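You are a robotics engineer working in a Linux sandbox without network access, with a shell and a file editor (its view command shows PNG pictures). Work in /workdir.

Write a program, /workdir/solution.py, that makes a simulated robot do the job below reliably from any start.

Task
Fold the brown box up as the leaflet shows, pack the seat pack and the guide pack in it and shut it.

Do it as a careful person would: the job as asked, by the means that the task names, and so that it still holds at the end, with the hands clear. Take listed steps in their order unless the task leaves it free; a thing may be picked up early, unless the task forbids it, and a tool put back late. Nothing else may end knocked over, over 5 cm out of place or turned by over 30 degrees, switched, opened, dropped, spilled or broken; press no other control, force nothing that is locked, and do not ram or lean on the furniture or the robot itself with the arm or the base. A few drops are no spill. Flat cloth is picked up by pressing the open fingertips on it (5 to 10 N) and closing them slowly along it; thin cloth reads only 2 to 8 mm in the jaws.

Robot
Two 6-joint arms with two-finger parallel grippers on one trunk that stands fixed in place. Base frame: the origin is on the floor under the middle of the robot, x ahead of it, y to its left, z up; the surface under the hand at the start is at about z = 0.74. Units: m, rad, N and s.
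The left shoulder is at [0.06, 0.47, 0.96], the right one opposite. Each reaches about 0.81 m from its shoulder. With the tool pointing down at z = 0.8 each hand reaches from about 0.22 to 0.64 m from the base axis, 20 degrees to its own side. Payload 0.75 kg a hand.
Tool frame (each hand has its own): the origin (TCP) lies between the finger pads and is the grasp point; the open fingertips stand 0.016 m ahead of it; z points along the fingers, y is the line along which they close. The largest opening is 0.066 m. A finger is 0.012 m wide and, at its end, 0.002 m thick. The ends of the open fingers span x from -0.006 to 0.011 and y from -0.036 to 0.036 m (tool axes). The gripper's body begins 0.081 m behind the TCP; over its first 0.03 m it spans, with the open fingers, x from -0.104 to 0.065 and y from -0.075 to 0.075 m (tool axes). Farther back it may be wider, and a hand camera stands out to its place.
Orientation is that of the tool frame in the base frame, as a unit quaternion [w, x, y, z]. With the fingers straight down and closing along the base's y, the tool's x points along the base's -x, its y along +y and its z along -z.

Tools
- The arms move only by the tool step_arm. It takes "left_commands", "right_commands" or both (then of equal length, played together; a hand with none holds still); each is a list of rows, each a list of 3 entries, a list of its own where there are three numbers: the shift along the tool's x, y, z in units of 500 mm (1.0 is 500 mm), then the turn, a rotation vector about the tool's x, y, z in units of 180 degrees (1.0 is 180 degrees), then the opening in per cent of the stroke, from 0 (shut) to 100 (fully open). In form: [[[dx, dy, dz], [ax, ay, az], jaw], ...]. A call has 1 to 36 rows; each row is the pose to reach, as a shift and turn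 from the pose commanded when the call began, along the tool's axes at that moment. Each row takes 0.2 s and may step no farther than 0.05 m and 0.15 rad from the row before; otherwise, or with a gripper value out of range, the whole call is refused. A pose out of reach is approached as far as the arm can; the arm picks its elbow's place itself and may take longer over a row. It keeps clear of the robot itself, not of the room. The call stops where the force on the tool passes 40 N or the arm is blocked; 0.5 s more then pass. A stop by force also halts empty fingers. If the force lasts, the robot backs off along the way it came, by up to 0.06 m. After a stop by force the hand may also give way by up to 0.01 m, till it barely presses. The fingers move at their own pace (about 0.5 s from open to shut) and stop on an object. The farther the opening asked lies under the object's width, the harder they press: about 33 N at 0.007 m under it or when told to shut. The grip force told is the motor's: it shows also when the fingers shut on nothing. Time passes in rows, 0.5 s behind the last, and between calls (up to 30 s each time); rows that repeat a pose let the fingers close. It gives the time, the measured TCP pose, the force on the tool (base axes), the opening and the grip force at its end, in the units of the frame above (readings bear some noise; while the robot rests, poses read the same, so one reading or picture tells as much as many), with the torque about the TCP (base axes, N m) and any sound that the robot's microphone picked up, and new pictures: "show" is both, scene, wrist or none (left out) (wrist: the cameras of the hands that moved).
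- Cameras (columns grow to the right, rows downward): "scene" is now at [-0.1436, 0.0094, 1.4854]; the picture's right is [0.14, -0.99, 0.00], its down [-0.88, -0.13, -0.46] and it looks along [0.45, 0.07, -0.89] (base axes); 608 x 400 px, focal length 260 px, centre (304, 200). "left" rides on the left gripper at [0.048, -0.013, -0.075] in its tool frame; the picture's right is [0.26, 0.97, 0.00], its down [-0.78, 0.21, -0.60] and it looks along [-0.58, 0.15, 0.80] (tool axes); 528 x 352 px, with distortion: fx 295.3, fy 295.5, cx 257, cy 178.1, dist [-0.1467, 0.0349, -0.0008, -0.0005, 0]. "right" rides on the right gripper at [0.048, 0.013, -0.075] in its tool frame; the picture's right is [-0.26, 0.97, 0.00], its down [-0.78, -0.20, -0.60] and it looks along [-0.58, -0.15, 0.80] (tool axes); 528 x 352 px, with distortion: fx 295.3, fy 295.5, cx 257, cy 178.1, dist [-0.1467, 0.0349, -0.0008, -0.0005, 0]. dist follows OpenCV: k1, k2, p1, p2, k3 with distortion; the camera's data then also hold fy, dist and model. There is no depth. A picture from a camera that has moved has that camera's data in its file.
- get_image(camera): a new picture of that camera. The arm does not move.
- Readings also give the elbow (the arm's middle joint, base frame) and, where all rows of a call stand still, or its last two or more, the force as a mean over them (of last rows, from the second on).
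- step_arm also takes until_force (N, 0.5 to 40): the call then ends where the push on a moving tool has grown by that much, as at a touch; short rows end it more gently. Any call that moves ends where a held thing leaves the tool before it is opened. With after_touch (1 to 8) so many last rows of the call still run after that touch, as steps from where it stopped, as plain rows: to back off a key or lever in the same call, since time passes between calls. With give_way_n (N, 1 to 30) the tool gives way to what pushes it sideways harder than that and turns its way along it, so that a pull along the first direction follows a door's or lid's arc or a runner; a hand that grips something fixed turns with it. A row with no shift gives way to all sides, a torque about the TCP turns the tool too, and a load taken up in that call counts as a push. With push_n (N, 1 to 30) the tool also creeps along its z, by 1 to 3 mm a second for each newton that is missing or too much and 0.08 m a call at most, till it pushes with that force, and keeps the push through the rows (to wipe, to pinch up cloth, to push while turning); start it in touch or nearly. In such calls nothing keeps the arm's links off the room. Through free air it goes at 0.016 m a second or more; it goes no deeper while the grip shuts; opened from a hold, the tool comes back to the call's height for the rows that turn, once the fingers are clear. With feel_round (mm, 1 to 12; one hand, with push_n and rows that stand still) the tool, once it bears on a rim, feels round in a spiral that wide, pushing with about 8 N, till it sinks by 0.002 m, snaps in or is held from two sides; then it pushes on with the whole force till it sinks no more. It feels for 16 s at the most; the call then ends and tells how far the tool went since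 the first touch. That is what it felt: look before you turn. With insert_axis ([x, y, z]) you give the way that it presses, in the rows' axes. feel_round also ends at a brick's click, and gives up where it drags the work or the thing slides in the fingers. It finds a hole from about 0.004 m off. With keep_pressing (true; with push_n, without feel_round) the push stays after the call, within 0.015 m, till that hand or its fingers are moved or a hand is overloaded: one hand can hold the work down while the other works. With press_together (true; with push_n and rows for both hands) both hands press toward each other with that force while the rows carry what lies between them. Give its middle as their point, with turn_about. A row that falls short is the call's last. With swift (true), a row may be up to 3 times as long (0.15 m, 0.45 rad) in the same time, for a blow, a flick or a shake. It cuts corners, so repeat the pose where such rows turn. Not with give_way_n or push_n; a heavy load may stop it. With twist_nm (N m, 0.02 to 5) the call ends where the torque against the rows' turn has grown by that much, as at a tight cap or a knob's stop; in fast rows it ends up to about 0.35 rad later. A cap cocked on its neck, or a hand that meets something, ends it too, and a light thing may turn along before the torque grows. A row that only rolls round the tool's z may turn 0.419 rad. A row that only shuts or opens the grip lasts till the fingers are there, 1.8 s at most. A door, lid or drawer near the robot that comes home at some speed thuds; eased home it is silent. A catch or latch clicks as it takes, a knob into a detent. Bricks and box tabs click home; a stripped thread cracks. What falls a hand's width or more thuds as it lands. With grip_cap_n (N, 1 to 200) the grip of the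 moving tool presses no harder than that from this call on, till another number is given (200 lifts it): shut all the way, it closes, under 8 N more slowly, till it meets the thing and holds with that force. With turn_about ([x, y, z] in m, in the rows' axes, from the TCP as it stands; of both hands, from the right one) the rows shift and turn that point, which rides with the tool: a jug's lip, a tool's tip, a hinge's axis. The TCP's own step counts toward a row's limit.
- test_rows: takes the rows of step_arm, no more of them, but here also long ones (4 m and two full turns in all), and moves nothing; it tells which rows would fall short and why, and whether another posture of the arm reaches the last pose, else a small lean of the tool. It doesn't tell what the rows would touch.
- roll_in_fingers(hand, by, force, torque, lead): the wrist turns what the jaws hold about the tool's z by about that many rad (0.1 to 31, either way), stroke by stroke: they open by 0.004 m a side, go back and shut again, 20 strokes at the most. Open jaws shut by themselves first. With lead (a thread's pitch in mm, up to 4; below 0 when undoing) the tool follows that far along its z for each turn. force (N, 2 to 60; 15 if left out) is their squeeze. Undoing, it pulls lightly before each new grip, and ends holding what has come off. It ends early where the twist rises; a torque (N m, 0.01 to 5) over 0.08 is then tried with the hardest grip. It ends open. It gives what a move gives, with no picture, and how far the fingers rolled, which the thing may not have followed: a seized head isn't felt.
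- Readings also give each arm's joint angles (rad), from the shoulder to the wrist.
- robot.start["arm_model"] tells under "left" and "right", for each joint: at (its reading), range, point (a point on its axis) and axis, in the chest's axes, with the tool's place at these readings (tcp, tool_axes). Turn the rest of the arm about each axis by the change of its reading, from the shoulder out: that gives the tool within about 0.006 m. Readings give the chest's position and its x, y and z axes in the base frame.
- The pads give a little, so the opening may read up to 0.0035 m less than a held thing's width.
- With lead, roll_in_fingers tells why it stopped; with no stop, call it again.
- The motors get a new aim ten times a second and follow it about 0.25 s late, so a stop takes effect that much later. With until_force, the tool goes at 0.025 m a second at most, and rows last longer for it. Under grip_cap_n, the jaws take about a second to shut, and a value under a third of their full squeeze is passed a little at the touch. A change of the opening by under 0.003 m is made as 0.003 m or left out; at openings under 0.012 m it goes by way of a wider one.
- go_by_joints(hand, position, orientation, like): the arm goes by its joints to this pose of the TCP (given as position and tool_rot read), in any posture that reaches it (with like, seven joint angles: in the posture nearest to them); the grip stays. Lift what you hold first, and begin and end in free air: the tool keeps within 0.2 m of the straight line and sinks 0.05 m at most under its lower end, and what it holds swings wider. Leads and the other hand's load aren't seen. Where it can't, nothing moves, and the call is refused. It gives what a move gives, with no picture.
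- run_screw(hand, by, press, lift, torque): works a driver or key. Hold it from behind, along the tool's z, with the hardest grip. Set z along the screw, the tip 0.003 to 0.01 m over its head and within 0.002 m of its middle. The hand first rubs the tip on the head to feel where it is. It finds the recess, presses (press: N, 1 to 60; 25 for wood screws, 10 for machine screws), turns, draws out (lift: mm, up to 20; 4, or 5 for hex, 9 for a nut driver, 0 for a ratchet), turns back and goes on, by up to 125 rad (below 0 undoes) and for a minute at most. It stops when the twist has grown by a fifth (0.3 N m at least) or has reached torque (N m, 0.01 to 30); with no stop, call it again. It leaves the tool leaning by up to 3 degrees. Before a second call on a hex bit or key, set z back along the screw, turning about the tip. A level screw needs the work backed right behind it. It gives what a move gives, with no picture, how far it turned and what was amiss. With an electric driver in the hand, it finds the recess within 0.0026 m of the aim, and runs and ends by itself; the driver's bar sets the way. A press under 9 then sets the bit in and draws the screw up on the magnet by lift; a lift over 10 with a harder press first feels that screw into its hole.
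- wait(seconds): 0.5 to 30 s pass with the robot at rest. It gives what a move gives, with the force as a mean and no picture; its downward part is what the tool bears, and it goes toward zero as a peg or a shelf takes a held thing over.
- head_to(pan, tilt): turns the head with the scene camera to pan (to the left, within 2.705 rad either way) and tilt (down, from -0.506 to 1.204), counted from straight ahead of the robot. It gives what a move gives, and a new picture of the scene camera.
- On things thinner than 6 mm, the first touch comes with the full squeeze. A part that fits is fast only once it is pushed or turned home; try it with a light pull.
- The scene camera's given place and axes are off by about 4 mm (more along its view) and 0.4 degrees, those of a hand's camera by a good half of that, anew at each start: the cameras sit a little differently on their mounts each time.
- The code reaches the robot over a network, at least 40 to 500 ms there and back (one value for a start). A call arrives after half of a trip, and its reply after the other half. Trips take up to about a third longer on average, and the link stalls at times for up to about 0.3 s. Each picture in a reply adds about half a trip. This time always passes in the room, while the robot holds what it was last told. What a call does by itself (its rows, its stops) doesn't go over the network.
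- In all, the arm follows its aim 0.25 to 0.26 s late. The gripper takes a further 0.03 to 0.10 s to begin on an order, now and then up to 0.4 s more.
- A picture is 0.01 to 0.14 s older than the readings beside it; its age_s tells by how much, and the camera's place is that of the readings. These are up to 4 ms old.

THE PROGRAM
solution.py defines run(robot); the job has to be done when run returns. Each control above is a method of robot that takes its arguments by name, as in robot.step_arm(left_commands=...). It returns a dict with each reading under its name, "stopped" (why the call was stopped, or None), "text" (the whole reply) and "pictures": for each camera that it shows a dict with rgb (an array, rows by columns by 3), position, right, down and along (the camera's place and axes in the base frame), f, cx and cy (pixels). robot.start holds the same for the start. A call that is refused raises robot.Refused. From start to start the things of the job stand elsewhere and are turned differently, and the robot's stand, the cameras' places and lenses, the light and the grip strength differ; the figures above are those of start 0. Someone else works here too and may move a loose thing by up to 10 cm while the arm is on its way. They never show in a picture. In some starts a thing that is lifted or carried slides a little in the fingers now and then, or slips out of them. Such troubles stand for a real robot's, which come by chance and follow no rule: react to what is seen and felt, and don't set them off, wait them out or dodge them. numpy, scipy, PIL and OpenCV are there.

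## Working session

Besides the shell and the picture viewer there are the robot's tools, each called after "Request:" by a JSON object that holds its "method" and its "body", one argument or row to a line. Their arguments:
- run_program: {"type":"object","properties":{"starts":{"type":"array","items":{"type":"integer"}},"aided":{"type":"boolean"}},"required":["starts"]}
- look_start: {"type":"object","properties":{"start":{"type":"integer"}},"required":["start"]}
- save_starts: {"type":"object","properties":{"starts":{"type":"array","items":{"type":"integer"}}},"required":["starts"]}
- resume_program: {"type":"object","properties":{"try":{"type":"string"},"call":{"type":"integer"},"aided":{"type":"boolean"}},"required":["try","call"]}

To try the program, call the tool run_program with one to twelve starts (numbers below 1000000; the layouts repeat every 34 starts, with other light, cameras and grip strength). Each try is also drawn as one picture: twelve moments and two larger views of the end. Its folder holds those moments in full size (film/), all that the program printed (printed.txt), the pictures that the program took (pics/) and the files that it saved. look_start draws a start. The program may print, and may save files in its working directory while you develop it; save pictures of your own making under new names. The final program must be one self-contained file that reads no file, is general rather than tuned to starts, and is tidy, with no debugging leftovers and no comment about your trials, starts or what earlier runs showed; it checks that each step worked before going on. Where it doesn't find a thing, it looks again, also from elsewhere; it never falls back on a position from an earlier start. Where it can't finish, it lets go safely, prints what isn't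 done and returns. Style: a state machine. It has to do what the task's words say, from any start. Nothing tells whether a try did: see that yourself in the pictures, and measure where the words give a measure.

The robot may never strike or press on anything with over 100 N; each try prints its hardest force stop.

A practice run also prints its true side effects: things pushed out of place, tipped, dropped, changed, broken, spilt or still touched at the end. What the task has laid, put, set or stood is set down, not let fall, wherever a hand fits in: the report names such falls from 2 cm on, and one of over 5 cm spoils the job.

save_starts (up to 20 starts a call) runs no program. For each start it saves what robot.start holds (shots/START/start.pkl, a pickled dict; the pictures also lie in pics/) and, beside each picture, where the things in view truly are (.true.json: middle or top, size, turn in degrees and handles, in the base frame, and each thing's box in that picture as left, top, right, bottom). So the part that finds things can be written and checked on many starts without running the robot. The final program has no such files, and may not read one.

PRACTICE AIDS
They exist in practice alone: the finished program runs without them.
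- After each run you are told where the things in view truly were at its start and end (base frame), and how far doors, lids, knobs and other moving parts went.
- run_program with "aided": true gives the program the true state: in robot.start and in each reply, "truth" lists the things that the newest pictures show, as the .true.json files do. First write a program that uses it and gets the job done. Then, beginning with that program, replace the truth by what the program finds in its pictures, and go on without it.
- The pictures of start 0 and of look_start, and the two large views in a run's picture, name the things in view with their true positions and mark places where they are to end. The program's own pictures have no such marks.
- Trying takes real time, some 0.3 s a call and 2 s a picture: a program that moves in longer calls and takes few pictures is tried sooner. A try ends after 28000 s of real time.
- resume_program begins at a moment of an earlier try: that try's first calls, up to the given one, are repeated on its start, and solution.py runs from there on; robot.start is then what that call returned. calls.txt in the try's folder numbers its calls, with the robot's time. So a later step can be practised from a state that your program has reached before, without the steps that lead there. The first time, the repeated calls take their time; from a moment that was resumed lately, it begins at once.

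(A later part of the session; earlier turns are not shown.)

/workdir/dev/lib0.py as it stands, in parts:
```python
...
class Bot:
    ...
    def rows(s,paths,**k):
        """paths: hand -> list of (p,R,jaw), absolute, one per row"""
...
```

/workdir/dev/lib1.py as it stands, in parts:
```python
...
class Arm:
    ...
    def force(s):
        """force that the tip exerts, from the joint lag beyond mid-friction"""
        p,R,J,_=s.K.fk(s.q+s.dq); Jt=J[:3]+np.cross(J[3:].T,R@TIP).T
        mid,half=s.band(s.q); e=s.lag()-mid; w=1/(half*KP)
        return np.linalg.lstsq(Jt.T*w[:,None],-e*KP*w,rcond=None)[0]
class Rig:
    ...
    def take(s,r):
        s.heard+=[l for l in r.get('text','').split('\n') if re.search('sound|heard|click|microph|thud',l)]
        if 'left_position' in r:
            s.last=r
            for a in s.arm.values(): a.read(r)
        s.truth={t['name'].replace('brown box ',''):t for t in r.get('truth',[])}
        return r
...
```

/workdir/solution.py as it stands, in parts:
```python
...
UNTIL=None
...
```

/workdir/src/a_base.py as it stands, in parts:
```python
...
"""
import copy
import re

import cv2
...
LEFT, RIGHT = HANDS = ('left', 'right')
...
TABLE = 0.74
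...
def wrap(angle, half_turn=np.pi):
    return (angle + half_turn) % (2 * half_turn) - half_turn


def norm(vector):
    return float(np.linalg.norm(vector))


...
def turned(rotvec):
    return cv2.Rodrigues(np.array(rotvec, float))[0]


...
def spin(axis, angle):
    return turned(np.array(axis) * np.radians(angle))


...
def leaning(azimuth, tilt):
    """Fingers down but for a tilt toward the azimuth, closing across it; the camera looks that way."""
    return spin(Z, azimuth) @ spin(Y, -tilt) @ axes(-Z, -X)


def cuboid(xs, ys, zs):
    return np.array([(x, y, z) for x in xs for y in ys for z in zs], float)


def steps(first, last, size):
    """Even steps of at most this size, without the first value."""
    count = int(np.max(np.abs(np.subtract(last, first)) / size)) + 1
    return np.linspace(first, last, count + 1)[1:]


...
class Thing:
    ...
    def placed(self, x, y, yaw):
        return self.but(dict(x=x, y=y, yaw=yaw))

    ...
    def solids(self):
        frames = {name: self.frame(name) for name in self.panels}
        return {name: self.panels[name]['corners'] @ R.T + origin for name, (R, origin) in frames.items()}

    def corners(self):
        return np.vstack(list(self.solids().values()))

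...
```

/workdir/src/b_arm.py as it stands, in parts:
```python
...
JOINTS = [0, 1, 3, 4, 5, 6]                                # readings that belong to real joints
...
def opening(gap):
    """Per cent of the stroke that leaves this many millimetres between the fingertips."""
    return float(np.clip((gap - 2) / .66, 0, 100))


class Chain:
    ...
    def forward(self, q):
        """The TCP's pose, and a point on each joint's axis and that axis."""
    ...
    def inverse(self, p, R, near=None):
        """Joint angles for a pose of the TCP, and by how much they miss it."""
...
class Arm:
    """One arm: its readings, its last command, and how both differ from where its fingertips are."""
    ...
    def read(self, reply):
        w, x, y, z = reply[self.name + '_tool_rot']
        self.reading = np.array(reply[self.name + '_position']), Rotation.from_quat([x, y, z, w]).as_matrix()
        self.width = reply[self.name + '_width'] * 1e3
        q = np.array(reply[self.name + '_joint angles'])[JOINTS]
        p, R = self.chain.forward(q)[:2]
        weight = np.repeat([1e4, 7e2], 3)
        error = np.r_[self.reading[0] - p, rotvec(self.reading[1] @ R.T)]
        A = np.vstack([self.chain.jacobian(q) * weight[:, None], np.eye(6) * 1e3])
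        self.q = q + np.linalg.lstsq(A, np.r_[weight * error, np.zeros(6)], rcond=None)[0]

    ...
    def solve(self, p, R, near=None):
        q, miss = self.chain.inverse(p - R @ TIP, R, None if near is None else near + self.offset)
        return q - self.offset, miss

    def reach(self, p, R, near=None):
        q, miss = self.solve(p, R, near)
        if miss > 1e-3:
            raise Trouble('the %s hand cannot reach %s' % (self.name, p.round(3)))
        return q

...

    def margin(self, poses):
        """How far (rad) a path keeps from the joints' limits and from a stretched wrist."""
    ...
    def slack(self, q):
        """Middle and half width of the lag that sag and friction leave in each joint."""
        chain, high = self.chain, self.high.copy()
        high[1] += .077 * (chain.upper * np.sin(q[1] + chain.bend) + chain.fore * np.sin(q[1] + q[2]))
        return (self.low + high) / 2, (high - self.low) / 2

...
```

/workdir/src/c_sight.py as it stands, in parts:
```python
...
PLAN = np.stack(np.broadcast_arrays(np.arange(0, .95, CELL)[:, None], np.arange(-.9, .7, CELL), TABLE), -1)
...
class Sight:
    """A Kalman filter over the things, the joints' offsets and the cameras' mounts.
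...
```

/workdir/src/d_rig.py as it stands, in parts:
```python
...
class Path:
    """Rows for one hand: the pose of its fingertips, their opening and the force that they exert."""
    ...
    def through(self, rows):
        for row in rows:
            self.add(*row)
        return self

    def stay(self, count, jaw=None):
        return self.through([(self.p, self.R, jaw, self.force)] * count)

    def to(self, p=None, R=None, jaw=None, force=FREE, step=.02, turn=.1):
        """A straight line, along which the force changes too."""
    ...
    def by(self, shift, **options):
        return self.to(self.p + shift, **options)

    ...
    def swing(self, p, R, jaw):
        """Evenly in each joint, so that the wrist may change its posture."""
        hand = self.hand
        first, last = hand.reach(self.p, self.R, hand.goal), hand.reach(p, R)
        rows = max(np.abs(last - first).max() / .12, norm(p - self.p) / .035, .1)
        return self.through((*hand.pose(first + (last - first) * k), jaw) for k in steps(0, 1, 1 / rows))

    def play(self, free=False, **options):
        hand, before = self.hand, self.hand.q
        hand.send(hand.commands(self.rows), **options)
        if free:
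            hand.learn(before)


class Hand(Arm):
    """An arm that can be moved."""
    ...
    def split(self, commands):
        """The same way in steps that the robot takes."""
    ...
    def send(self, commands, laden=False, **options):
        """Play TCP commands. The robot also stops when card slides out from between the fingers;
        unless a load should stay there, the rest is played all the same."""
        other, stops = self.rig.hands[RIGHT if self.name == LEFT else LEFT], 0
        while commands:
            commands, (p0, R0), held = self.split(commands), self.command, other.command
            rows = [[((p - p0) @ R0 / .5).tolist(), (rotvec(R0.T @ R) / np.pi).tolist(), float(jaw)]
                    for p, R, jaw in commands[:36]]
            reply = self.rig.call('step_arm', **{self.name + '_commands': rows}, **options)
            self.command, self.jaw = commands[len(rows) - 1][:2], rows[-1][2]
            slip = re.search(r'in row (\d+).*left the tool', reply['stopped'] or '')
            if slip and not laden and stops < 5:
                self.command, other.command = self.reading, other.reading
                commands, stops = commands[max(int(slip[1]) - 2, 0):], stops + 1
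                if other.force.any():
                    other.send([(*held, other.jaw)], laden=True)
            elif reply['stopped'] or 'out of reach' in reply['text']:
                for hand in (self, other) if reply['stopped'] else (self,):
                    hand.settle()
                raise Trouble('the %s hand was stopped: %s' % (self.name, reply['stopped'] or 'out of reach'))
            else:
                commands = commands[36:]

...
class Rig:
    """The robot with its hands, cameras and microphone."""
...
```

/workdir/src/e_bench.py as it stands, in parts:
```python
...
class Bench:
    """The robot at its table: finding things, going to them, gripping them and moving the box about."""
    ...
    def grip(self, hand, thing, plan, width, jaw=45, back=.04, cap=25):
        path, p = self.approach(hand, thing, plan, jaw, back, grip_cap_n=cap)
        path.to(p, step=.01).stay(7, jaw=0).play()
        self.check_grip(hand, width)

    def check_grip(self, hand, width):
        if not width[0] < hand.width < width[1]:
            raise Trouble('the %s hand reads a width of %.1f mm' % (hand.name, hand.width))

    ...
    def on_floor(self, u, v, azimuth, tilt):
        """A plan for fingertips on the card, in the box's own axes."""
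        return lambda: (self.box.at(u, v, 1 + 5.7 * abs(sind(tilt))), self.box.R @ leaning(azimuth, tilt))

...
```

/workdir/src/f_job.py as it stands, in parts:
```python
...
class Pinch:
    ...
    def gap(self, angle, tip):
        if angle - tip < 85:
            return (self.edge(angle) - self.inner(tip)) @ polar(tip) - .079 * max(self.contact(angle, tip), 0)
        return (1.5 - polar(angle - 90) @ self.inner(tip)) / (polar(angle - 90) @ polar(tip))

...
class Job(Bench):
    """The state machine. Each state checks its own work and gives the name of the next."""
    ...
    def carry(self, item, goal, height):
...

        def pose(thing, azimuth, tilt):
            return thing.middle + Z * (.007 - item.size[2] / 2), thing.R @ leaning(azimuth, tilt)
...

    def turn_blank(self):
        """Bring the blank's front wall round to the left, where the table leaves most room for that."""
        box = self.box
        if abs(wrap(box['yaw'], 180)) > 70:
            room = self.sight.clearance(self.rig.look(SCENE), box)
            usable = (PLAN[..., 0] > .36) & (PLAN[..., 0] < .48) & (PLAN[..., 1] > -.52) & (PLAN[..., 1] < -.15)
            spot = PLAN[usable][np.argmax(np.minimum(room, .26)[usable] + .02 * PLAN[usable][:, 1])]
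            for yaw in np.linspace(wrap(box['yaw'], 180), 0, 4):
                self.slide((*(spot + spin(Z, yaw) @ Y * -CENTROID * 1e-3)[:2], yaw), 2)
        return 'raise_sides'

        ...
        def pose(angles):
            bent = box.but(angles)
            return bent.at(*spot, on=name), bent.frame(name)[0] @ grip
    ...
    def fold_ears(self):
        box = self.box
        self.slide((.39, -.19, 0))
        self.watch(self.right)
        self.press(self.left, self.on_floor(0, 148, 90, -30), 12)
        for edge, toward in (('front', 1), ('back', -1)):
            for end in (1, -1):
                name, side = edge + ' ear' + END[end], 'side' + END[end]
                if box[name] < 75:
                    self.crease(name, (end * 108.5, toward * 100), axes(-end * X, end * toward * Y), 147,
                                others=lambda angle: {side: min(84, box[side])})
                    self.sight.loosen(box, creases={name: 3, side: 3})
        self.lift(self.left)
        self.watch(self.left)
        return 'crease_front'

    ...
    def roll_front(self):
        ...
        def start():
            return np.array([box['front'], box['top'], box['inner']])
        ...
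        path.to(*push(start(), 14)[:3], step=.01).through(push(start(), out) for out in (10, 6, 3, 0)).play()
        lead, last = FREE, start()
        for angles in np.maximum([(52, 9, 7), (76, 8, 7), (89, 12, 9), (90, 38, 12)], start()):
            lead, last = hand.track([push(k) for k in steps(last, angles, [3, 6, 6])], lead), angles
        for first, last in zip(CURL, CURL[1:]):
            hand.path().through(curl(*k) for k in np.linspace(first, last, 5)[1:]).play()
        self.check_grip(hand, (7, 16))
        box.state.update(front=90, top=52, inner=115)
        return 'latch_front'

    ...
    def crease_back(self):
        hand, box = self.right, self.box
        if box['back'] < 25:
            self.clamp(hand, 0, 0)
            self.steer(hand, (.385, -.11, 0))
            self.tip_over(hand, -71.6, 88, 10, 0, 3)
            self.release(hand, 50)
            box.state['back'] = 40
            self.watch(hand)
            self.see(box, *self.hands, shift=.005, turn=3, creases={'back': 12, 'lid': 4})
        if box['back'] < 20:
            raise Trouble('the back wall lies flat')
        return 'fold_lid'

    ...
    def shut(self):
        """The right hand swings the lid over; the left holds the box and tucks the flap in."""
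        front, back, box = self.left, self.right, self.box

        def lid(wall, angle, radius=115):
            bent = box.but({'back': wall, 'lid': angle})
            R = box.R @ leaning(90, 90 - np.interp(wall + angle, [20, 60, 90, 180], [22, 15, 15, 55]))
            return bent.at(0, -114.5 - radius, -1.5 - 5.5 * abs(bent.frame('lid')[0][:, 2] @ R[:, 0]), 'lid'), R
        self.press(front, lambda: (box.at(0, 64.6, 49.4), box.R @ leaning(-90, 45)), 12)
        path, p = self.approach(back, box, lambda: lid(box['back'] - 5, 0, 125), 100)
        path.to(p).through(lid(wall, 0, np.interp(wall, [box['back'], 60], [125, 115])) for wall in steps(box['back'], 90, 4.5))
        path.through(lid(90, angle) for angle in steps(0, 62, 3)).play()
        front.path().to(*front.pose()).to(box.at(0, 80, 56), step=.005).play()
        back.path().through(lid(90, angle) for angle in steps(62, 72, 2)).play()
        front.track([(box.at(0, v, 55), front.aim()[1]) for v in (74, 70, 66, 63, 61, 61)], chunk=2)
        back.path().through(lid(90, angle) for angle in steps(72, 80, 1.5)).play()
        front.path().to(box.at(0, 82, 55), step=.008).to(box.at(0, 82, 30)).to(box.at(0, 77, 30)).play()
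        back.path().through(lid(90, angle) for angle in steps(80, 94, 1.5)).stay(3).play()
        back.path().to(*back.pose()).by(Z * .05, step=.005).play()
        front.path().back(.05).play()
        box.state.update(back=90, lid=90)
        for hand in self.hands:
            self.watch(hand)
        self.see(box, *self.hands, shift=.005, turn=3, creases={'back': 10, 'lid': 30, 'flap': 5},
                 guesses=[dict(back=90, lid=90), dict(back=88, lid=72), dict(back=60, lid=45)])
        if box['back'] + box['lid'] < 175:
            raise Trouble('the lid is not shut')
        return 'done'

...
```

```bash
''','''    """A step did not go as it should."""


class Lost(Trouble):
    """A thing is not where it was last seen."""

    def __init__(self, thing):
        super().__init__('the %s is not where it was' % thing.name)
        self.thing = thing
''')
s=s.replace('''CARD = 0.003
''','''CARD = 0.003
CENTROID = -60                                             # v of the flat blank's middle
END = {1: '+', -1: '-'}
''')
s=s.replace("for s, end in ((1, '+'), (-1, '-')):","for s, end in END.items():")
s=s.replace('''    def carries(self''','''    def follow(self, before, after):
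        """Move along the table as a hand did that went from one pose to another."""
        turn = np.degrees(rotvec(after[1] @ before[1].T)[2])
        x, y, _ = after[0] + spin(Z, turn) @ (self.middle - before[0])
        self.state = self.placed(x, y, self['yaw'] + turn).state

    def carries(self''')
open(p,'w').write(s)
p='/workdir/src/b_arm.py'; s=open(p).read()
s=s.replace('''    def margin(self''','''    def reach_of(self, p, R):
        """How far the wrist is from the shoulder."""
        return norm(p - R @ (TIP + self.chain.hand) - self.chain.shoulder)

    def margin(self''')
open(p,'w').write(s)
p='/workdir/src/c_sight.py'; s=open(p).read()
s=s.replace('''    def clearance(self''','''    def locate(self, thing, view):
        """Find a thing that may lie anywhere and be turned any way. Tells whether it was found."""
        several, state, index = len(thing.panels) > 1, thing.state, self.index[thing.name]
        guesses = self.search(thing, view, [{'yaw': yaw} for yaw in (range(-180, 180, 8) if several else range(-90, 90, 30))])
        thing.state = guesses[0]
        self.forget(index[[0, 1, 3]], [.015, .015, 8 if several else 60])
        if not self.fit(thing, [view], guesses[:2] if several else [{'yaw': guess['yaw']} for guess in guesses]):
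            thing.state = state
            return False
        if thing not in self.known:
            self.known.append(thing)
        return True

    def clearance(self''')
s=s.replace('''    def spread(self''','''    def remount(self, camera):
        self.P[self.index['mount', camera], self.index['mount', camera]] += np.repeat([.002, .004], 3) ** 2

    def spread(self''')
open(p,'w').write(s)
p='/workdir/src/f_job.py'; s=open(p).read()
s=s.replace('''class Pinch:''','''VIEWS = [(0, 56, -10, .27), (56, 56, -15, .26), (110, 56, 0, .24), (60, 140, 15, .22),      # the hand's roll, the azimuth and
         (20, -20, 10, .22), (150, 56, 10, .22), (90, 56, 5, .2)]                           # size of its tilt, its distance
CURL = [(40, 46, 37, 0, 4, 4), (40, 48, 25, 0, 6, 5), (30, 39, 25, 0, 6, 5),                # lean, gap, height, lead of the
        (19, 30, 26, 1, 6, 5), (9, 18.5, 26, 2, 6, 4), (0, 10, 26, 1, 2, 3)]                # jaws, force inward and down
PACKING = .37, .03, 0


class Pinch:''')
open(p,'w').write(s)
E
cat > dev/wrap.py <<'E'


# ================================================================ development wrapper
import pickle, sys, traceback, os, time
np.set_printoptions(suppress=True, linewidth=200, precision=2)
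NAMES={'front':'front wall','top':'wall top','inner':'inner wall','back':'back wall','lid':'lid','flap':'lid flap','side+':'left side','side-':'right side','front ear+':'left front ear','front ear-':'right front ear','back ear+':'left back ear','back ear-':'right back ear','wing+':'left lid wing','wing-':'right lid wing'}
def short(k): return k.replace('front ear','fe').replace('back ear','be')
def true_box(truth,box):
    T={t['name'].replace('brown box ',''):t for t in truth}
    if 'brown box' not in T: return box.but({k:T[n]['now'] for k,n in NAMES.items() if n in T})
    b=T['brown box']; out=box.placed(b['centre'][0],b['centre'][1],b['yaw']-180).but({k:T[n]['now'] for k,n in NAMES.items() if n in T}).but({'z':.7415,'tilt':b['tilt']})
    A=[];B=[]
    for k,n in NAMES.items():
        if n in T and k in('front','back','side+','side-'): A.append(box.panels[k]['pivot']); B.append(T[n]['pivot'])
    if len(A)>=3:
        A=np.array(A+[[0,0,0]]);B=np.array(B+[b['centre']]); R=Rotation.align_vectors(B-B.mean(0),A-A.mean(0))[0].as_matrix(); t=B.mean(0)-R@A.mean(0)
        y=np.degrees(np.arctan2(R[1,0],R[0,0])); out=out.placed(t[0],t[1],out['yaw']+np.clip(wrap(y-out['yaw'],180),-.5,.5))
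    return out.but({'yaw':wrap(out['yaw'],180)})
class Log:
    def __init__(s,robot):
        s.robot=robot; s.start=robot.start; s.Refused=robot.Refused; s.f=open('log.pkl','wb'); s.n=0; s.t=0; s.notes=[]; s.tb=Thing('box',blank_panels(),0); s.T={}; s.said={}; s.note('start',{},robot.start)
    def note(s,name,k,r):
        s.t=r.get('time_s',s.t); s.tb=true_box(r.get('truth',[]),s.tb); s.T.update({t['name']:t for t in r.get('truth',[])})
        s.notes+=[l for l in r.get('text','').split('\n') if re.search('heard',l)]+(['STOP '+r['stopped'][:60]] if r.get('stopped') else [])
        if 'left_position' in r: s.last=r
        q=dict(r); q['pictures']={c:{**p,'rgb':cv2.imencode('.png',np.asarray(p['rgb']))[1]} for c,p in r.get('pictures',{}).items()}
        pickle.dump((name,k,q,s.n),s.f); s.f.flush()
    def __getattr__(s,name):
        fn=getattr(s.robot,name)
        def call(**k):
            r=fn(**k); s.n+=1; s.note(name,k,r); return r
        return call
def fmt(v,d=0): return '['+' '.join('%.*f'%(d,x) for x in v)+']'
def tip_force(a):
    mid,half=a.slack(a.q); e=a.q-a.chain.inverse(*a.command,a.q)[0]-mid; w=1/(half*STIFFNESS)
    return np.linalg.lstsq(a.chain.jacobian(a.q+a.offset,TIP)[:3].T*w[:,None],-e*STIFFNESS*w,rcond=None)[0]
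ARM=('offset','low','high','jaw','command','goal','drag','force')
OWN=('rig','left','right','hands','box','packs','sight')
def snapshot(j):
    return dict(arms={a.name:{k:getattr(a,k) for k in ARM} for a in j.hands},things=[t.state for t in j.sight.things],x=j.sight.x,P=j.sight.P,known=[t.name for t in j.sight.known],own={k:v for k,v in vars(j).items() if k not in OWN and not callable(v) and not isinstance(v,Thing)})
def restore(j,s):
    for a in j.hands: vars(a).update(s['arms'][a.name])
    for t,st in zip(j.sight.things,s['things']): t.state=dict(st)
    j.sight.x,j.sight.P=s['x'].copy(),s['P'].copy(); j.sight.known=[t for t in j.sight.things if t.name in s['known']]; vars(j).update(s['own'])
class Enough(Exception): pass
def run(robot):
    if not globals().get('LOUD'): sys.stdout.flush(); sys.stdout=open('out.txt','w',buffering=1)
    L=Log(robot); j=Job(L); first='look'; keep=open('states.pkl','wb'); fits=open('fits.pkl','wb'); t0=time.time()
    if RESUME: L.n,first,s=pickle.loads(RESUME); restore(j,s)
    def who():
        f=sys._getframe(2); out=[]
        while f and len(out)<2:
            n=f.f_code.co_name
            if n not in('play','see','travel','track','wrapped','run','send','fit','locate') and n[0]!='<': out.append(n)
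            f=f.f_back
        return '.'.join(out[::-1])
    def changes():
        b=L.tb; t=' '.join('%s %.0f'%(short(k),b[k]) for k in NAMES if abs(b[k]-L.said.get(k,0))>1.5); L.said.update({k:b[k] for k in NAMES if abs(b[k]-L.said.get(k,0))>1.5})
        pose=np.array([b['x']*1e3,b['y']*1e3,b['yaw']])
        if (np.abs(pose-L.said.get('pose',0))>[1.5,1.5,1]).any(): t='box%s '%fmt(pose)+t; L.said['pose']=pose
        if b.state.get('tilt',0)>1: t+=' tilt %d'%b['tilt']
        t+=' '+' '.join(L.notes); L.notes.clear(); return t
    play=Path.play
    def played(path,*a,**k):
        try: play(path,*a,**k)
        finally:
            h=path.hand; b=j.box; print('  m',L.n,who(),h.name[0]+fmt(b.local(h.pose()[0]),1),'e'+fmt((h.pose()[0]-path.p)@b.R*1e3),'F'+fmt(tip_force(h)@b.R),'w%.1f'%h.width,changes())
    Path.play=played
    fit=Sight.fit
    def fitted(S,thing,views,guesses=({},),*a,**k):
        pickle.dump((L.n,thing.name,[v.camera for v in views],list(guesses),snapshot(j),L.tb.state),fits); fits.flush(); was=thing.but({})
        ok=fit(S,thing,views,guesses,*a,**k); t=''
        if thing is j.box: b=L.tb; t=' '.join('%s %.0f/%.0f'%(short(k),thing[k],b[k]) for k in NAMES if abs(thing[k]-b[k])>3); half=180
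        else: T=L.T.get(thing.name,{'centre':[0,0,0],'yaw':0}); b=thing.placed(*T['centre'][:2],T['yaw']); half=90
        print(' v',L.n,who(),thing.name[:5],''.join(v.camera[0] for v in views),'ok' if ok else 'FAIL','%.2f/%d s%.0f'%(S.last['support'],S.last['count'],S.last['surprise']),'moved'+fmt([*((thing.middle-was.middle)[:2]*1e3),thing['yaw']-was['yaw']]),
              'err'+fmt([*((thing.middle-b.middle)[:2]*1e3),wrap(thing['yaw']-b['yaw'],half)],1) if L.T else fmt([*(thing.middle[:2]*1e3),thing['yaw']])+' '.join('%s %.0f'%(short(k),thing[k]) for k in thing.keys[4:] if abs(thing[k]-was[k])>3),t if L.T else '','|',changes())
        return ok
    Sight.fit=fitted
    for name in STATES:
        def wrapped(name=name,f=getattr(j,name)):
            pickle.dump((L.n,name,snapshot(j)),keep); keep.flush(); print('##',L.n,name,'t %.0f real %.0f'%(L.t,time.time()-t0),changes())
            if name==UNTIL: raise Enough()
            return f()
        setattr(j,name,wrapped)
    try: j.run(first)
    except Enough: pass
    except Exception: print(traceback.format_exc())
    print('## end',L.n,'t %.0f real %.0f'%(L.t,time.time()-t0),changes(),*[fmt(np.degrees(a.offset),1) for a in j.hands])
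E
cat > dev/build.py <<'E'
"""build.py final | [until=STATE] [from=RUN:CALL]"""
import sys,glob,pickle,re,py_compile
src=''.join(open(f).read() for f in sorted(glob.glob('/workdir/src/*.py'))); o=dict(a.split('=') for a in sys.argv[1:] if '=' in a)
if 'final' not in sys.argv:
    res=None
    if 'from' in o:
        run,call=o['from'].split(':'); f=open(glob.glob('/workdir/runs/%s_*/states.pkl'%run)[0],'rb')
        while True:
            s=pickle.load(f)
            if s[0]==int(call) and s[1]==o.get('state',s[1]): res=pickle.dumps(s); break
    job=src[src.index('class Job'):]; states=['look']+sorted(set(re.findall(r"return '(\w+)'",job))-{'done','look'})
    src+=open('/workdir/dev/wrap.py').read()+'STATES=%r\nUNTIL=%r\nRESUME=%r\n'%(states,o.get('until'),res)
open('/workdir/solution.py','w').write(src); py_compile.compile('/workdir/solution.py',doraise=True); print('built')
E
python3 dev/build.py
```

```text
built
```

```bash
cd /workdir; python3 - <<'E'
p='/workdir/src/f_job.py'; s=open(p).read()
a=s.index("        def pose(thing, azimuth, tilt):"); b=s.index("    def turn_blank")
s=s[:a]+'''        def take(azimuth, tilt, roll, _):
            return item.middle + Z * (.007 - item.size[2] / 2), item.R @ leaning(azimuth, tilt) @ spin(X, roll)

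        def put(azimuth, tilt, _, flip):
            place = goal()
            return place.middle + Z * (.007 - item.size[2] / 2), place.R @ leaning(azimuth + flip, tilt)
        way = max(itertools.product((0, 180), (0, 12, -12, 24, -24, 36, -36), (0, 9, -9), (0, 180)),
                  key=lambda way: min(hand.margin([take(*way)]), hand.margin([put(*way)]), .3)
                  - abs(way[1]) / 500 - abs(way[2]) / 100)
        self.grip(hand, item, lambda: take(*way), widths, jaw=opening(width + 18), back=.06, cap=15)
        self.held = item
        self.sight.known.remove(item)
        p, R = put(*way)
        path = hand.path().by(Z * .03, step=.008)
        path.swing(np.r_[(path.p + p)[:2] / 2, TABLE + .007 + height], R, 0).to(np.r_[p[:2], path.p[2]]).play(laden=True)
        self.check_grip(hand, widths)
        self.see(self.box, hand)
        p, R = put(*way)
        hand.path().to(np.r_[p[:2], path.p[2]], R).to(p, step=.006).to(force=-Z * 3).stay(2).play(laden=True)
        self.check_grip(hand, widths)
        hand.path().to().stay(3, opening(width + 7)).by(Z * .075, step=.012).play()
        self.held = None
        item.state = goal().state
        self.sight.known.append(item)
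        self.see(item, hand, shift=.004, turn=4)

'''+s[b:]
open(p,'w').write(s)
p='/workdir/src/a_base.py'; s=open(p).read()
s=s.replace("import copy\n","import copy\nimport itertools\n")
open(p,'w').write(s)
E
cat > dev/dry2.py <<'E'
"""dry2.py START [first state]: kinematic dry run of src/"""
import sys,os,pickle,traceback,glob,json
for f in sorted(glob.glob('/workdir/src/*.py')): exec(compile(open(f).read(),f,'exec'))
from scipy.optimize import nnls
np.set_printoptions(suppress=True,linewidth=200,precision=2)
N=int(sys.argv[1]); V='-v' in sys.argv; UNTIL=[a[6:] for a in sys.argv if a.startswith('until=')]
st=pickle.load(open('/workdir/shots/%d/start.pkl'%N,'rb')); jj=json.load(open('/workdir/shots/%d/pics/000_scene.true.json'%N)); T={t['name']:t for t in (jj if isinstance(jj,list) else [v for v in jj.values() if isinstance(v,list)][0])}
PLATE=cuboid((0.0,0.187),(-.6,.6),(.775,.833))
def dist(A,B):
    D=(A[:,None]-B[None]).reshape(-1,3)*1e3; x,_=nnls(np.vstack([D.T,np.full(len(D),1e3)]),[0,0,0,1e3],maxiter=2000); return float(np.linalg.norm(D.T@x/x.sum()))
PARTS='f f f f f f rail big wrist cam'.split()
class Fake:
    class Refused(Exception): pass
    def __init__(s):
        s.start=st; s.A={h:Arm(st,h) for h in HANDS}; s.q={h:s.A[h].q for h in HANDS}; s.cmd={h:s.A[h].reading for h in HANDS}; s.w={h:66. for h in HANDS}; s.t=0; s.reset(); s.free=None; s.n=0
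    def reset(s): s.gap={}; s.room={h:9 for h in HANDS}; s.q5={h:9 for h in HANDS}; s.far={h:0 for h in HANDS}
    def true(s,h): return s.q[h]+s.A[h].slack(s.q[h])[0]
    def rep(s):
        r={'stopped':None,'text':'click' if getattr(s,'state','')=='latch_front' else '','time_s':s.t}; s.n+=1
        for h in HANDS:
            q=s.true(h); p,R=s.A[h].chain.forward(q)[:2]; x,y,z,w=Rotation.from_matrix(R).as_quat(); r.update({h+'_position':p,h+'_tool_rot':[w,x,y,z],h+'_joint angles':np.insert(q,2,0),h+'_width':s.w[h]/1e3})
        return r
    def check(s,h):
        H={}
        for k in HANDS: a=s.A[k]; a.q=s.true(k)-(0 if not J.rig.hands[k].force.any() else s.true(k)-J.rig.hands[k].goal if k!=h else 0); a.width=s.w[k]; H[k]=list(zip(PARTS,a.solids()))
        a=s.A[h]; L=a.chain.limits; s.room[h]=min(s.room[h],np.minimum(a.q-L[:,0],L[:,1]-a.q).min()); s.q5[h]=min(s.q5[h],abs(a.q[4])); s.far[h]=max(s.far[h],a.reach_of(*a.pose()))
        def note(k,d):
            if d<s.gap.get(k,(12,))[0]: s.gap[k]=(round(d),s.n)
        o=RIGHT if h==LEFT else LEFT
        for k,A in H[h]:
            if k!='f': note(h[0]+'.'+k+'/table',(A[:,2].min()-.74)*1e3)
            for n,B in [('plate',PLATE)]+[(o[0]+'.'+x,y) for x,y in H[o]]+(list(J.box.solids().items())+[(p.name,p.corners()) for p in J.packs] if s.free else []):
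                if (np.maximum(A.min(0)-B.max(0),B.min(0)-A.max(0))<.012).all(): note(h[0]+'.'+k+'/'+n,dist(A,B))
    def step_arm(s,**k):
        h=LEFT if 'left_commands' in k else RIGHT; p0,R0=s.cmd[h]; rows=k[h+'_commands']; assert len(rows)<=36
        for d,w,j in rows:
            s.cmd[h]=(p0+R0@np.array(d)*.5,R0@turned(np.array(w)*np.pi)); q,e=s.A[h].chain.inverse(*s.cmd[h],s.q[h])
            if abs(q-s.q[h]).max()>.6: s.gap['JUMP '+h]=((q-s.q[h]).round(1),s.n)
            if e>1e-3: s.gap['SHORT '+h]=(e,s.n)
            s.q[h]=q; s.w[h]=j*.66; s.check(h)
        s.t+=len(rows)*.2+.7; return s.rep()
    def go_by_joints(s,hand,position,orientation,like=None):
        w,x,y,z=orientation; s.cmd[hand]=(np.array(position),Rotation.from_quat([x,y,z,w]).as_matrix()); s.q[hand]=s.A[hand].chain.inverse(*s.cmd[hand],np.array(like)[JOINTS])[0]; s.t+=3; return s.rep()
    def wait(s,seconds): s.t+=seconds; return s.rep()
F=Fake(); J=Job(F); pics=[0]
def see(self,thing,*hands,creases=(),guesses=({},),**k):
    pics[0]+=1+len(hands); c=dict(creases)
    for n in ('side+','side-'):
        if c.get(n,0)>20: thing.state[n]=min(85,thing[n]+29)
    if c.get('front',0)>20 or c.get('lid',0)>20: thing.state.update(guesses[0])
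def find(self,thing):
    t=T[thing.name]; thing.state=thing.placed(*t['centre'][:2],wrap(t['yaw']-180,180)).state; self.sight.known.append(thing)
Bench.see=see; Bench.find=find; Bench.check_grip=lambda *a:None; Rig.look=lambda *a:None; Sight.clearance=lambda *a:-np.linalg.norm(PLAN-[.44,-.46,.74],axis=2)
_t=Hand.travel
def trav(h,*a,**k):
    F.free=True
    try: _t(h,*a,**k)
    finally: F.free=None
Hand.travel=trav
state='look'
while state!='done' and state not in UNTIL:
    F.state=state; F.reset(); t=F.t
    try: nxt=getattr(J,state)()
    except Exception: print(N,state,''.join(traceback.format_exc().splitlines(True)[-11:])); break
    bad=F.gap or min(F.room.values())<.1 or min(F.q5.values())<.15
    if V or bad: print(N,state,'%.0fs'%(F.t-t),' '.join('%s room %.2f q5 %.2f far %.3f;'%(h[0],F.room[h],F.q5[h],F.far[h]) for h in HANDS if F.far[h]),F.gap)
    state=nxt
if V: print('time %.0f calls %d pics %d'%(F.t,F.n,pics[0]))
E
python3 dev/dry2.py 17 -v
```

```text
17 look 6s  {}
17 calibrate 50s l room 0.50 q5 0.98 far 0.536; r room 0.52 q5 0.93 far 0.535; {}
17 clear_table 3s  {}
17 turn_blank 0s  {}
17 raise_sides 197s r room 0.19 q5 0.51 far 0.553; {'r.rail/table': (-26, 30), 'r.cam/table': (-24, 30), 'r.big/table': (-10, 30), 'r.f/base': (0, 31), 'r.f/back': (0, 31)}
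17 fold_ears 165s l room 0.28 q5 0.61 far 0.519; r room 0.24 q5 0.47 far 0.574; {'r.rail/table': (6, 84), 'r.cam/table': (3, 84), 'r.cam/l.cam': (10, 90), 'r.rail/l.cam': (12, 92), 'r.big/l.rail': (2, 95), 'r.big/l.wrist': (2, 96)}
17 crease_front 52s l room 0.15 q5 0.26 far 0.539; r room 0.09 q5 0.61 far 0.544; {'r.cam/table': (-27, 126), 'r.rail/table': (-26, 126), 'r.big/table': (-13, 126), 'r.f/base': (0, 127), 'l.f/side-': (11, 128)}
17 roll_front 40s l room 0.43 q5 0.48 far 0.498; r room 0.55 q5 0.50 far 0.428; {}
17 latch_front 36s l room 0.37 q5 0.81 far 0.499; r room 0.24 q5 0.51 far 0.552; {}
17 crease_back 39s r room 0.18 q5 0.66 far 0.584; {}
17 fold_lid 126s l room 0.15 q5 0.65 far 0.570; r room 0.32 q5 0.50 far 0.507; {'l.f/top': (10, 179), 'l.f/inner': (9, 179)}
17 pack 57s l room 0.35 q5 0.50 far 0.530; {}
17 shut 55s l room 0.48 q5 0.60 far 0.530; r room 0.25 q5 0.57 far 0.528; {'r.big/l.big': (0, 231), 'r.f/l.f': (9, 231), 'l.big/r.big': (6, 232)}
time 826 calls 238 pics 146
```

```bash
cd /workdir; cat > /tmp/dbg.py <<'E'
import sys
src=open('/workdir/dev/dry2.py').read().replace("state='look'\nwhile","""
_sw=Path.swing
def sw(self,p,R,jaw):
    h=self.hand; n=len(self.rows); a=h.reach(self.p,self.R,h.goal); _sw(self,p,R,jaw); print('   swing',F.n,h.name,a,h.reach(p,R),'z %.3f %.3f'%(p[2],min(r[0][2] for r in self.rows[n:]))); return self
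Path.swing=sw
state='look'\nwhile""")
exec(src)
E
python3 /tmp/dbg.py 17 -v | grep swing | head -30
```

```text
   swing 19 right [ 0.21 -0.35  2.08 -0.    1.42 -0.31] [ 0.68  0.34  1.8   0.16  0.88 -0.91] z 0.845 0.845
   swing 86 left [ 0.21 -0.36  2.08 -0.    1.42 -0.31] [0.51 0.24 1.99 0.68 0.76 1.63] z 0.869 0.869
   swing 88 right [ 0.08 -0.19  2.13 -0.    1.2  -1.23] [0.59 0.64 1.21 0.05 1.37 2.14] z 0.869 0.869
   swing 94 right [0.63 0.56 1.33 0.05 1.32 0.67] [ 0.94  0.17  1.96 -0.09  0.96 -0.6 ] z 0.870 0.870
   swing 100 right [ 0.86  0.22  1.88 -0.08  0.98  0.82] [ 0.39  0.47  1.5   0.03  1.26 -1.2 ] z 0.870 0.870
   swing 106 right [0.47 0.42 1.57 0.04 1.23 0.37] [ 0.66 -0.08  2.29 -0.07  0.87  2.26] z 0.870 0.870
   swing 113 left [0.54 0.23 1.97 0.59 0.81 1.72] [ 0.81  0.2   1.66 -0.    1.28 -0.5 ] z 0.940 0.873
   swing 115 right [ 0.68  0.05  2.12 -0.07  0.9   0.78] [ 0.6   0.25  1.84  0.18  0.95 -1.07] z 0.870 0.870
   swing 135 right [ 0.32 -0.14  2.08 -0.    1.2  -0.99] [0.58 0.19 2.01 0.54 0.77 1.78] z 0.870 0.870
   swing 137 left [ 0.65  0.03  1.88 -0.    1.23 -0.66] [ 0.48  0.17  2.17  1.03  0.72 -0.29] z 0.870 0.870
   swing 169 left [ 1.09  0.13  2.1  -0.65  0.81  1.52] [ 0.65  0.03  1.88 -0.    1.23 -0.66] z 0.940 0.878
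   swing 170 right [0.48 0.47 1.54 0.42 1.14 1.44] [ 0.32 -0.14  2.08 -0.    1.2  -0.99] z 0.940 0.879
   swing 171 right [ 0.32 -0.14  2.08 -0.    1.2  -0.99] [0.74 0.36 1.66 0.   1.12 0.73] z 0.872 0.872
   swing 178 right [0.72 0.29 1.45 0.   1.4  0.72] [ 0.15 -0.21  2.07 -0.    1.28 -1.16] z 0.963 0.963
   swing 179 left [ 0.65  0.03  1.88 -0.    1.23 -0.66] [ 1.04  0.14  2.1  -0.69  0.74  1.53] z 0.872 0.872
   swing 182 right [ 0.15 -0.21  2.07 -0.    1.28 -1.16] [-0.11  0.54  1.36  0.82  1.73 -0.22] z 0.963 0.961
   swing 190 right [ 0.23 -0.19  2.06 -0.    1.28 -1.08] [-0.28 -0.15  2.34  0.99  1.3  -0.9 ] z 0.963 0.942
   swing 196 right [0.19 0.03 1.88 0.47 1.3  1.21] [ 0.24 -0.19  2.05 -0.    1.28 -1.07] z 0.963 0.959
   swing 198 right [ 0.24 -0.19  2.05 -0.    1.28 -1.07] [-0.21  0.06  2.04  0.87  1.38 -0.55] z 0.963 0.946
   swing 204 right [ 0.77  0.4   1.5  -0.44  1.69  0.81] [ 0.13 -0.18  2.13 -0.    1.2  -1.18] z 0.940 0.939
   swing 207 left [ 1.09  0.12  2.14 -0.7   0.75  1.57] [ 0.55 -0.04  1.96 -0.    1.21 -0.76] z 0.940 0.875
   swing 208 left [ 0.55 -0.04  1.97 -0.    1.21 -0.76] [0.41 0.23 1.89 0.1  0.83 2.71] z 0.872 0.872
   swing 210 left [0.42 0.45 1.92 0.14 0.58 2.67] [0.64 0.56 1.61 0.22 0.85 2.07] z 0.801 0.780
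   swing 213 left [0.62 0.33 1.73 0.21 0.97 2.08] [ 0.55 -0.04  1.96 -0.    1.21 -0.76] z 0.940 0.876
   swing 214 left [ 0.55 -0.04  1.97 -0.    1.21 -0.76] [ 0.41  0.02  2.15 -0.    0.97 -1.47] z 0.872 0.872
   swing 216 left [ 0.41  0.26  2.24 -0.    0.64 -1.47] [0.78 0.4  1.88 0.   0.86 2.35] z 0.801 0.778
   swing 220 left [0.8  0.27 1.8  0.   1.07 2.37] [ 0.42  0.23  2.12  1.13  0.79 -1.99] z 0.872 0.862
   swing 223 right [ 0.13 -0.18  2.13 -0.    1.2  -1.18] [ 0.11  0.18  2.23  1.38  1.23 -2.36] z 0.939 0.915
   swing 236 left [ 0.43  0.23  2.09  1.05  0.8  -1.91] [ 0.55 -0.04  1.96 -0.    1.21 -0.76] z 0.940 0.878
   swing 237 right [ 0.5   0.21  2.04  0.82  0.76 -1.66] [ 0.58 -0.02  1.94 -0.    1.22 -0.73] z 0.940 0.879
```

```bash
cd /workdir; python3 - <<'E'
p='/workdir/src/d_rig.py'; s=open(p).read()
s=s.replace('''        """Evenly in each joint, so that the wrist may change its posture."""
        hand = self.hand
''','''        """A straight line on which the hand turns the way round that its joints allow."""
        hand, p0 = self.hand, self.p
''').replace("self.through((*hand.pose(first + (last - first) * k), jaw) for k in steps(0, 1, 1 / rows))","self.through((p0 + (p - p0) * k, hand.pose(first + (last - first) * k)[1], jaw)\n                            for k in steps(0, 1, 1 / rows))")
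open(p,'w').write(s)
p='/workdir/src/f_job.py'; s=open(p).read()
s=s.replace("box.R @ leaning(-90, 45)), 12)","box.R @ leaning(90, -45)), 12)").replace("self.on_floor(0, 148, 90, -30)","self.on_floor(0, 151, 90, -37)")
s=s.replace('''        way = max(itertools.product((0, 180), (0, 12, -12, 24, -24, 36, -36), (0, 9, -9), (0, 180)),
                  key=lambda way: min(hand.margin([take(*way)]), hand.margin([put(*way)]), .3)
                  - abs(way[1]) / 500 - abs(way[2]) / 100)
''','''
        def ease(way):
            twist = hand.solve(*take(*way))[0][5] - hand.solve(*put(*way))[0][5]
            return (min(hand.margin([take(*way)]), hand.margin([put(*way)]), .3)
                    - abs(way[1]) / 500 - abs(way[2]) / 100 - abs(twist) / 100)
        way = max(itertools.product((0, 180), (0, 12, -12, 24, -24, 36, -36), (0, 9, -9), (0, 180)), key=ease)
''')
open(p,'w').write(s)
E
sed -i 's/^N=int/STIFFNESS=STIFFNESS*1e6\nN=int/' dev/dry2.py; python3 dev/dry2.py 17 -v; for s in $(seq 0 23); do python3 dev/dry2.py $s until=fold_ears; done 2>&1 | cut -c1-260
```

```text
17 look 6s  {}
17 calibrate 50s l room 0.50 q5 0.98 far 0.536; r room 0.52 q5 0.93 far 0.535; {}
17 clear_table 3s  {}
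17 turn_blank 0s  {}
17 raise_sides 189s r room 0.21 q5 0.56 far 0.565; {}
17 fold_ears 158s l room 0.33 q5 0.54 far 0.503; r room 0.19 q5 0.49 far 0.585; {'r.big/l.rail': (9, 83)}
17 crease_front 43s l room 0.16 q5 0.28 far 0.532; r room 0.45 q5 0.63 far 0.503; {'l.f/side-': (11, 110)}
17 roll_front 40s l room 0.46 q5 0.50 far 0.490; r room 0.55 q5 0.52 far 0.441; {}
17 latch_front 36s l room 0.42 q5 0.78 far 0.492; r room 0.25 q5 0.52 far 0.566; {'r.f/l.rail': (5, 140)}
17 crease_back 39s r room 0.10 q5 0.66 far 0.597; {}
17 fold_lid 126s l room 0.18 q5 0.65 far 0.567; r room 0.32 q5 0.50 far 0.507; {'l.f/top': (10, 161), 'l.f/inner': (9, 161)}
17 pack 52s l room 0.35 q5 0.50 far 0.533; {}
17 shut 59s l room 0.49 q5 0.62 far 0.534; r room 0.25 q5 0.56 far 0.528; {}
time 800 calls 220 pics 140
```

```bash
cd /workdir; sed -i 's/self.clamp(hand, 0, 0)/self.clamp(hand, 0, 12)/' src/f_job.py; python3 dev/dry2.py 17 -v | grep back; python3 dev/build.py until=raise_sides
```

```text
17 crease_back 39s r room 0.23 q5 0.36 far 0.569; {}
built
```

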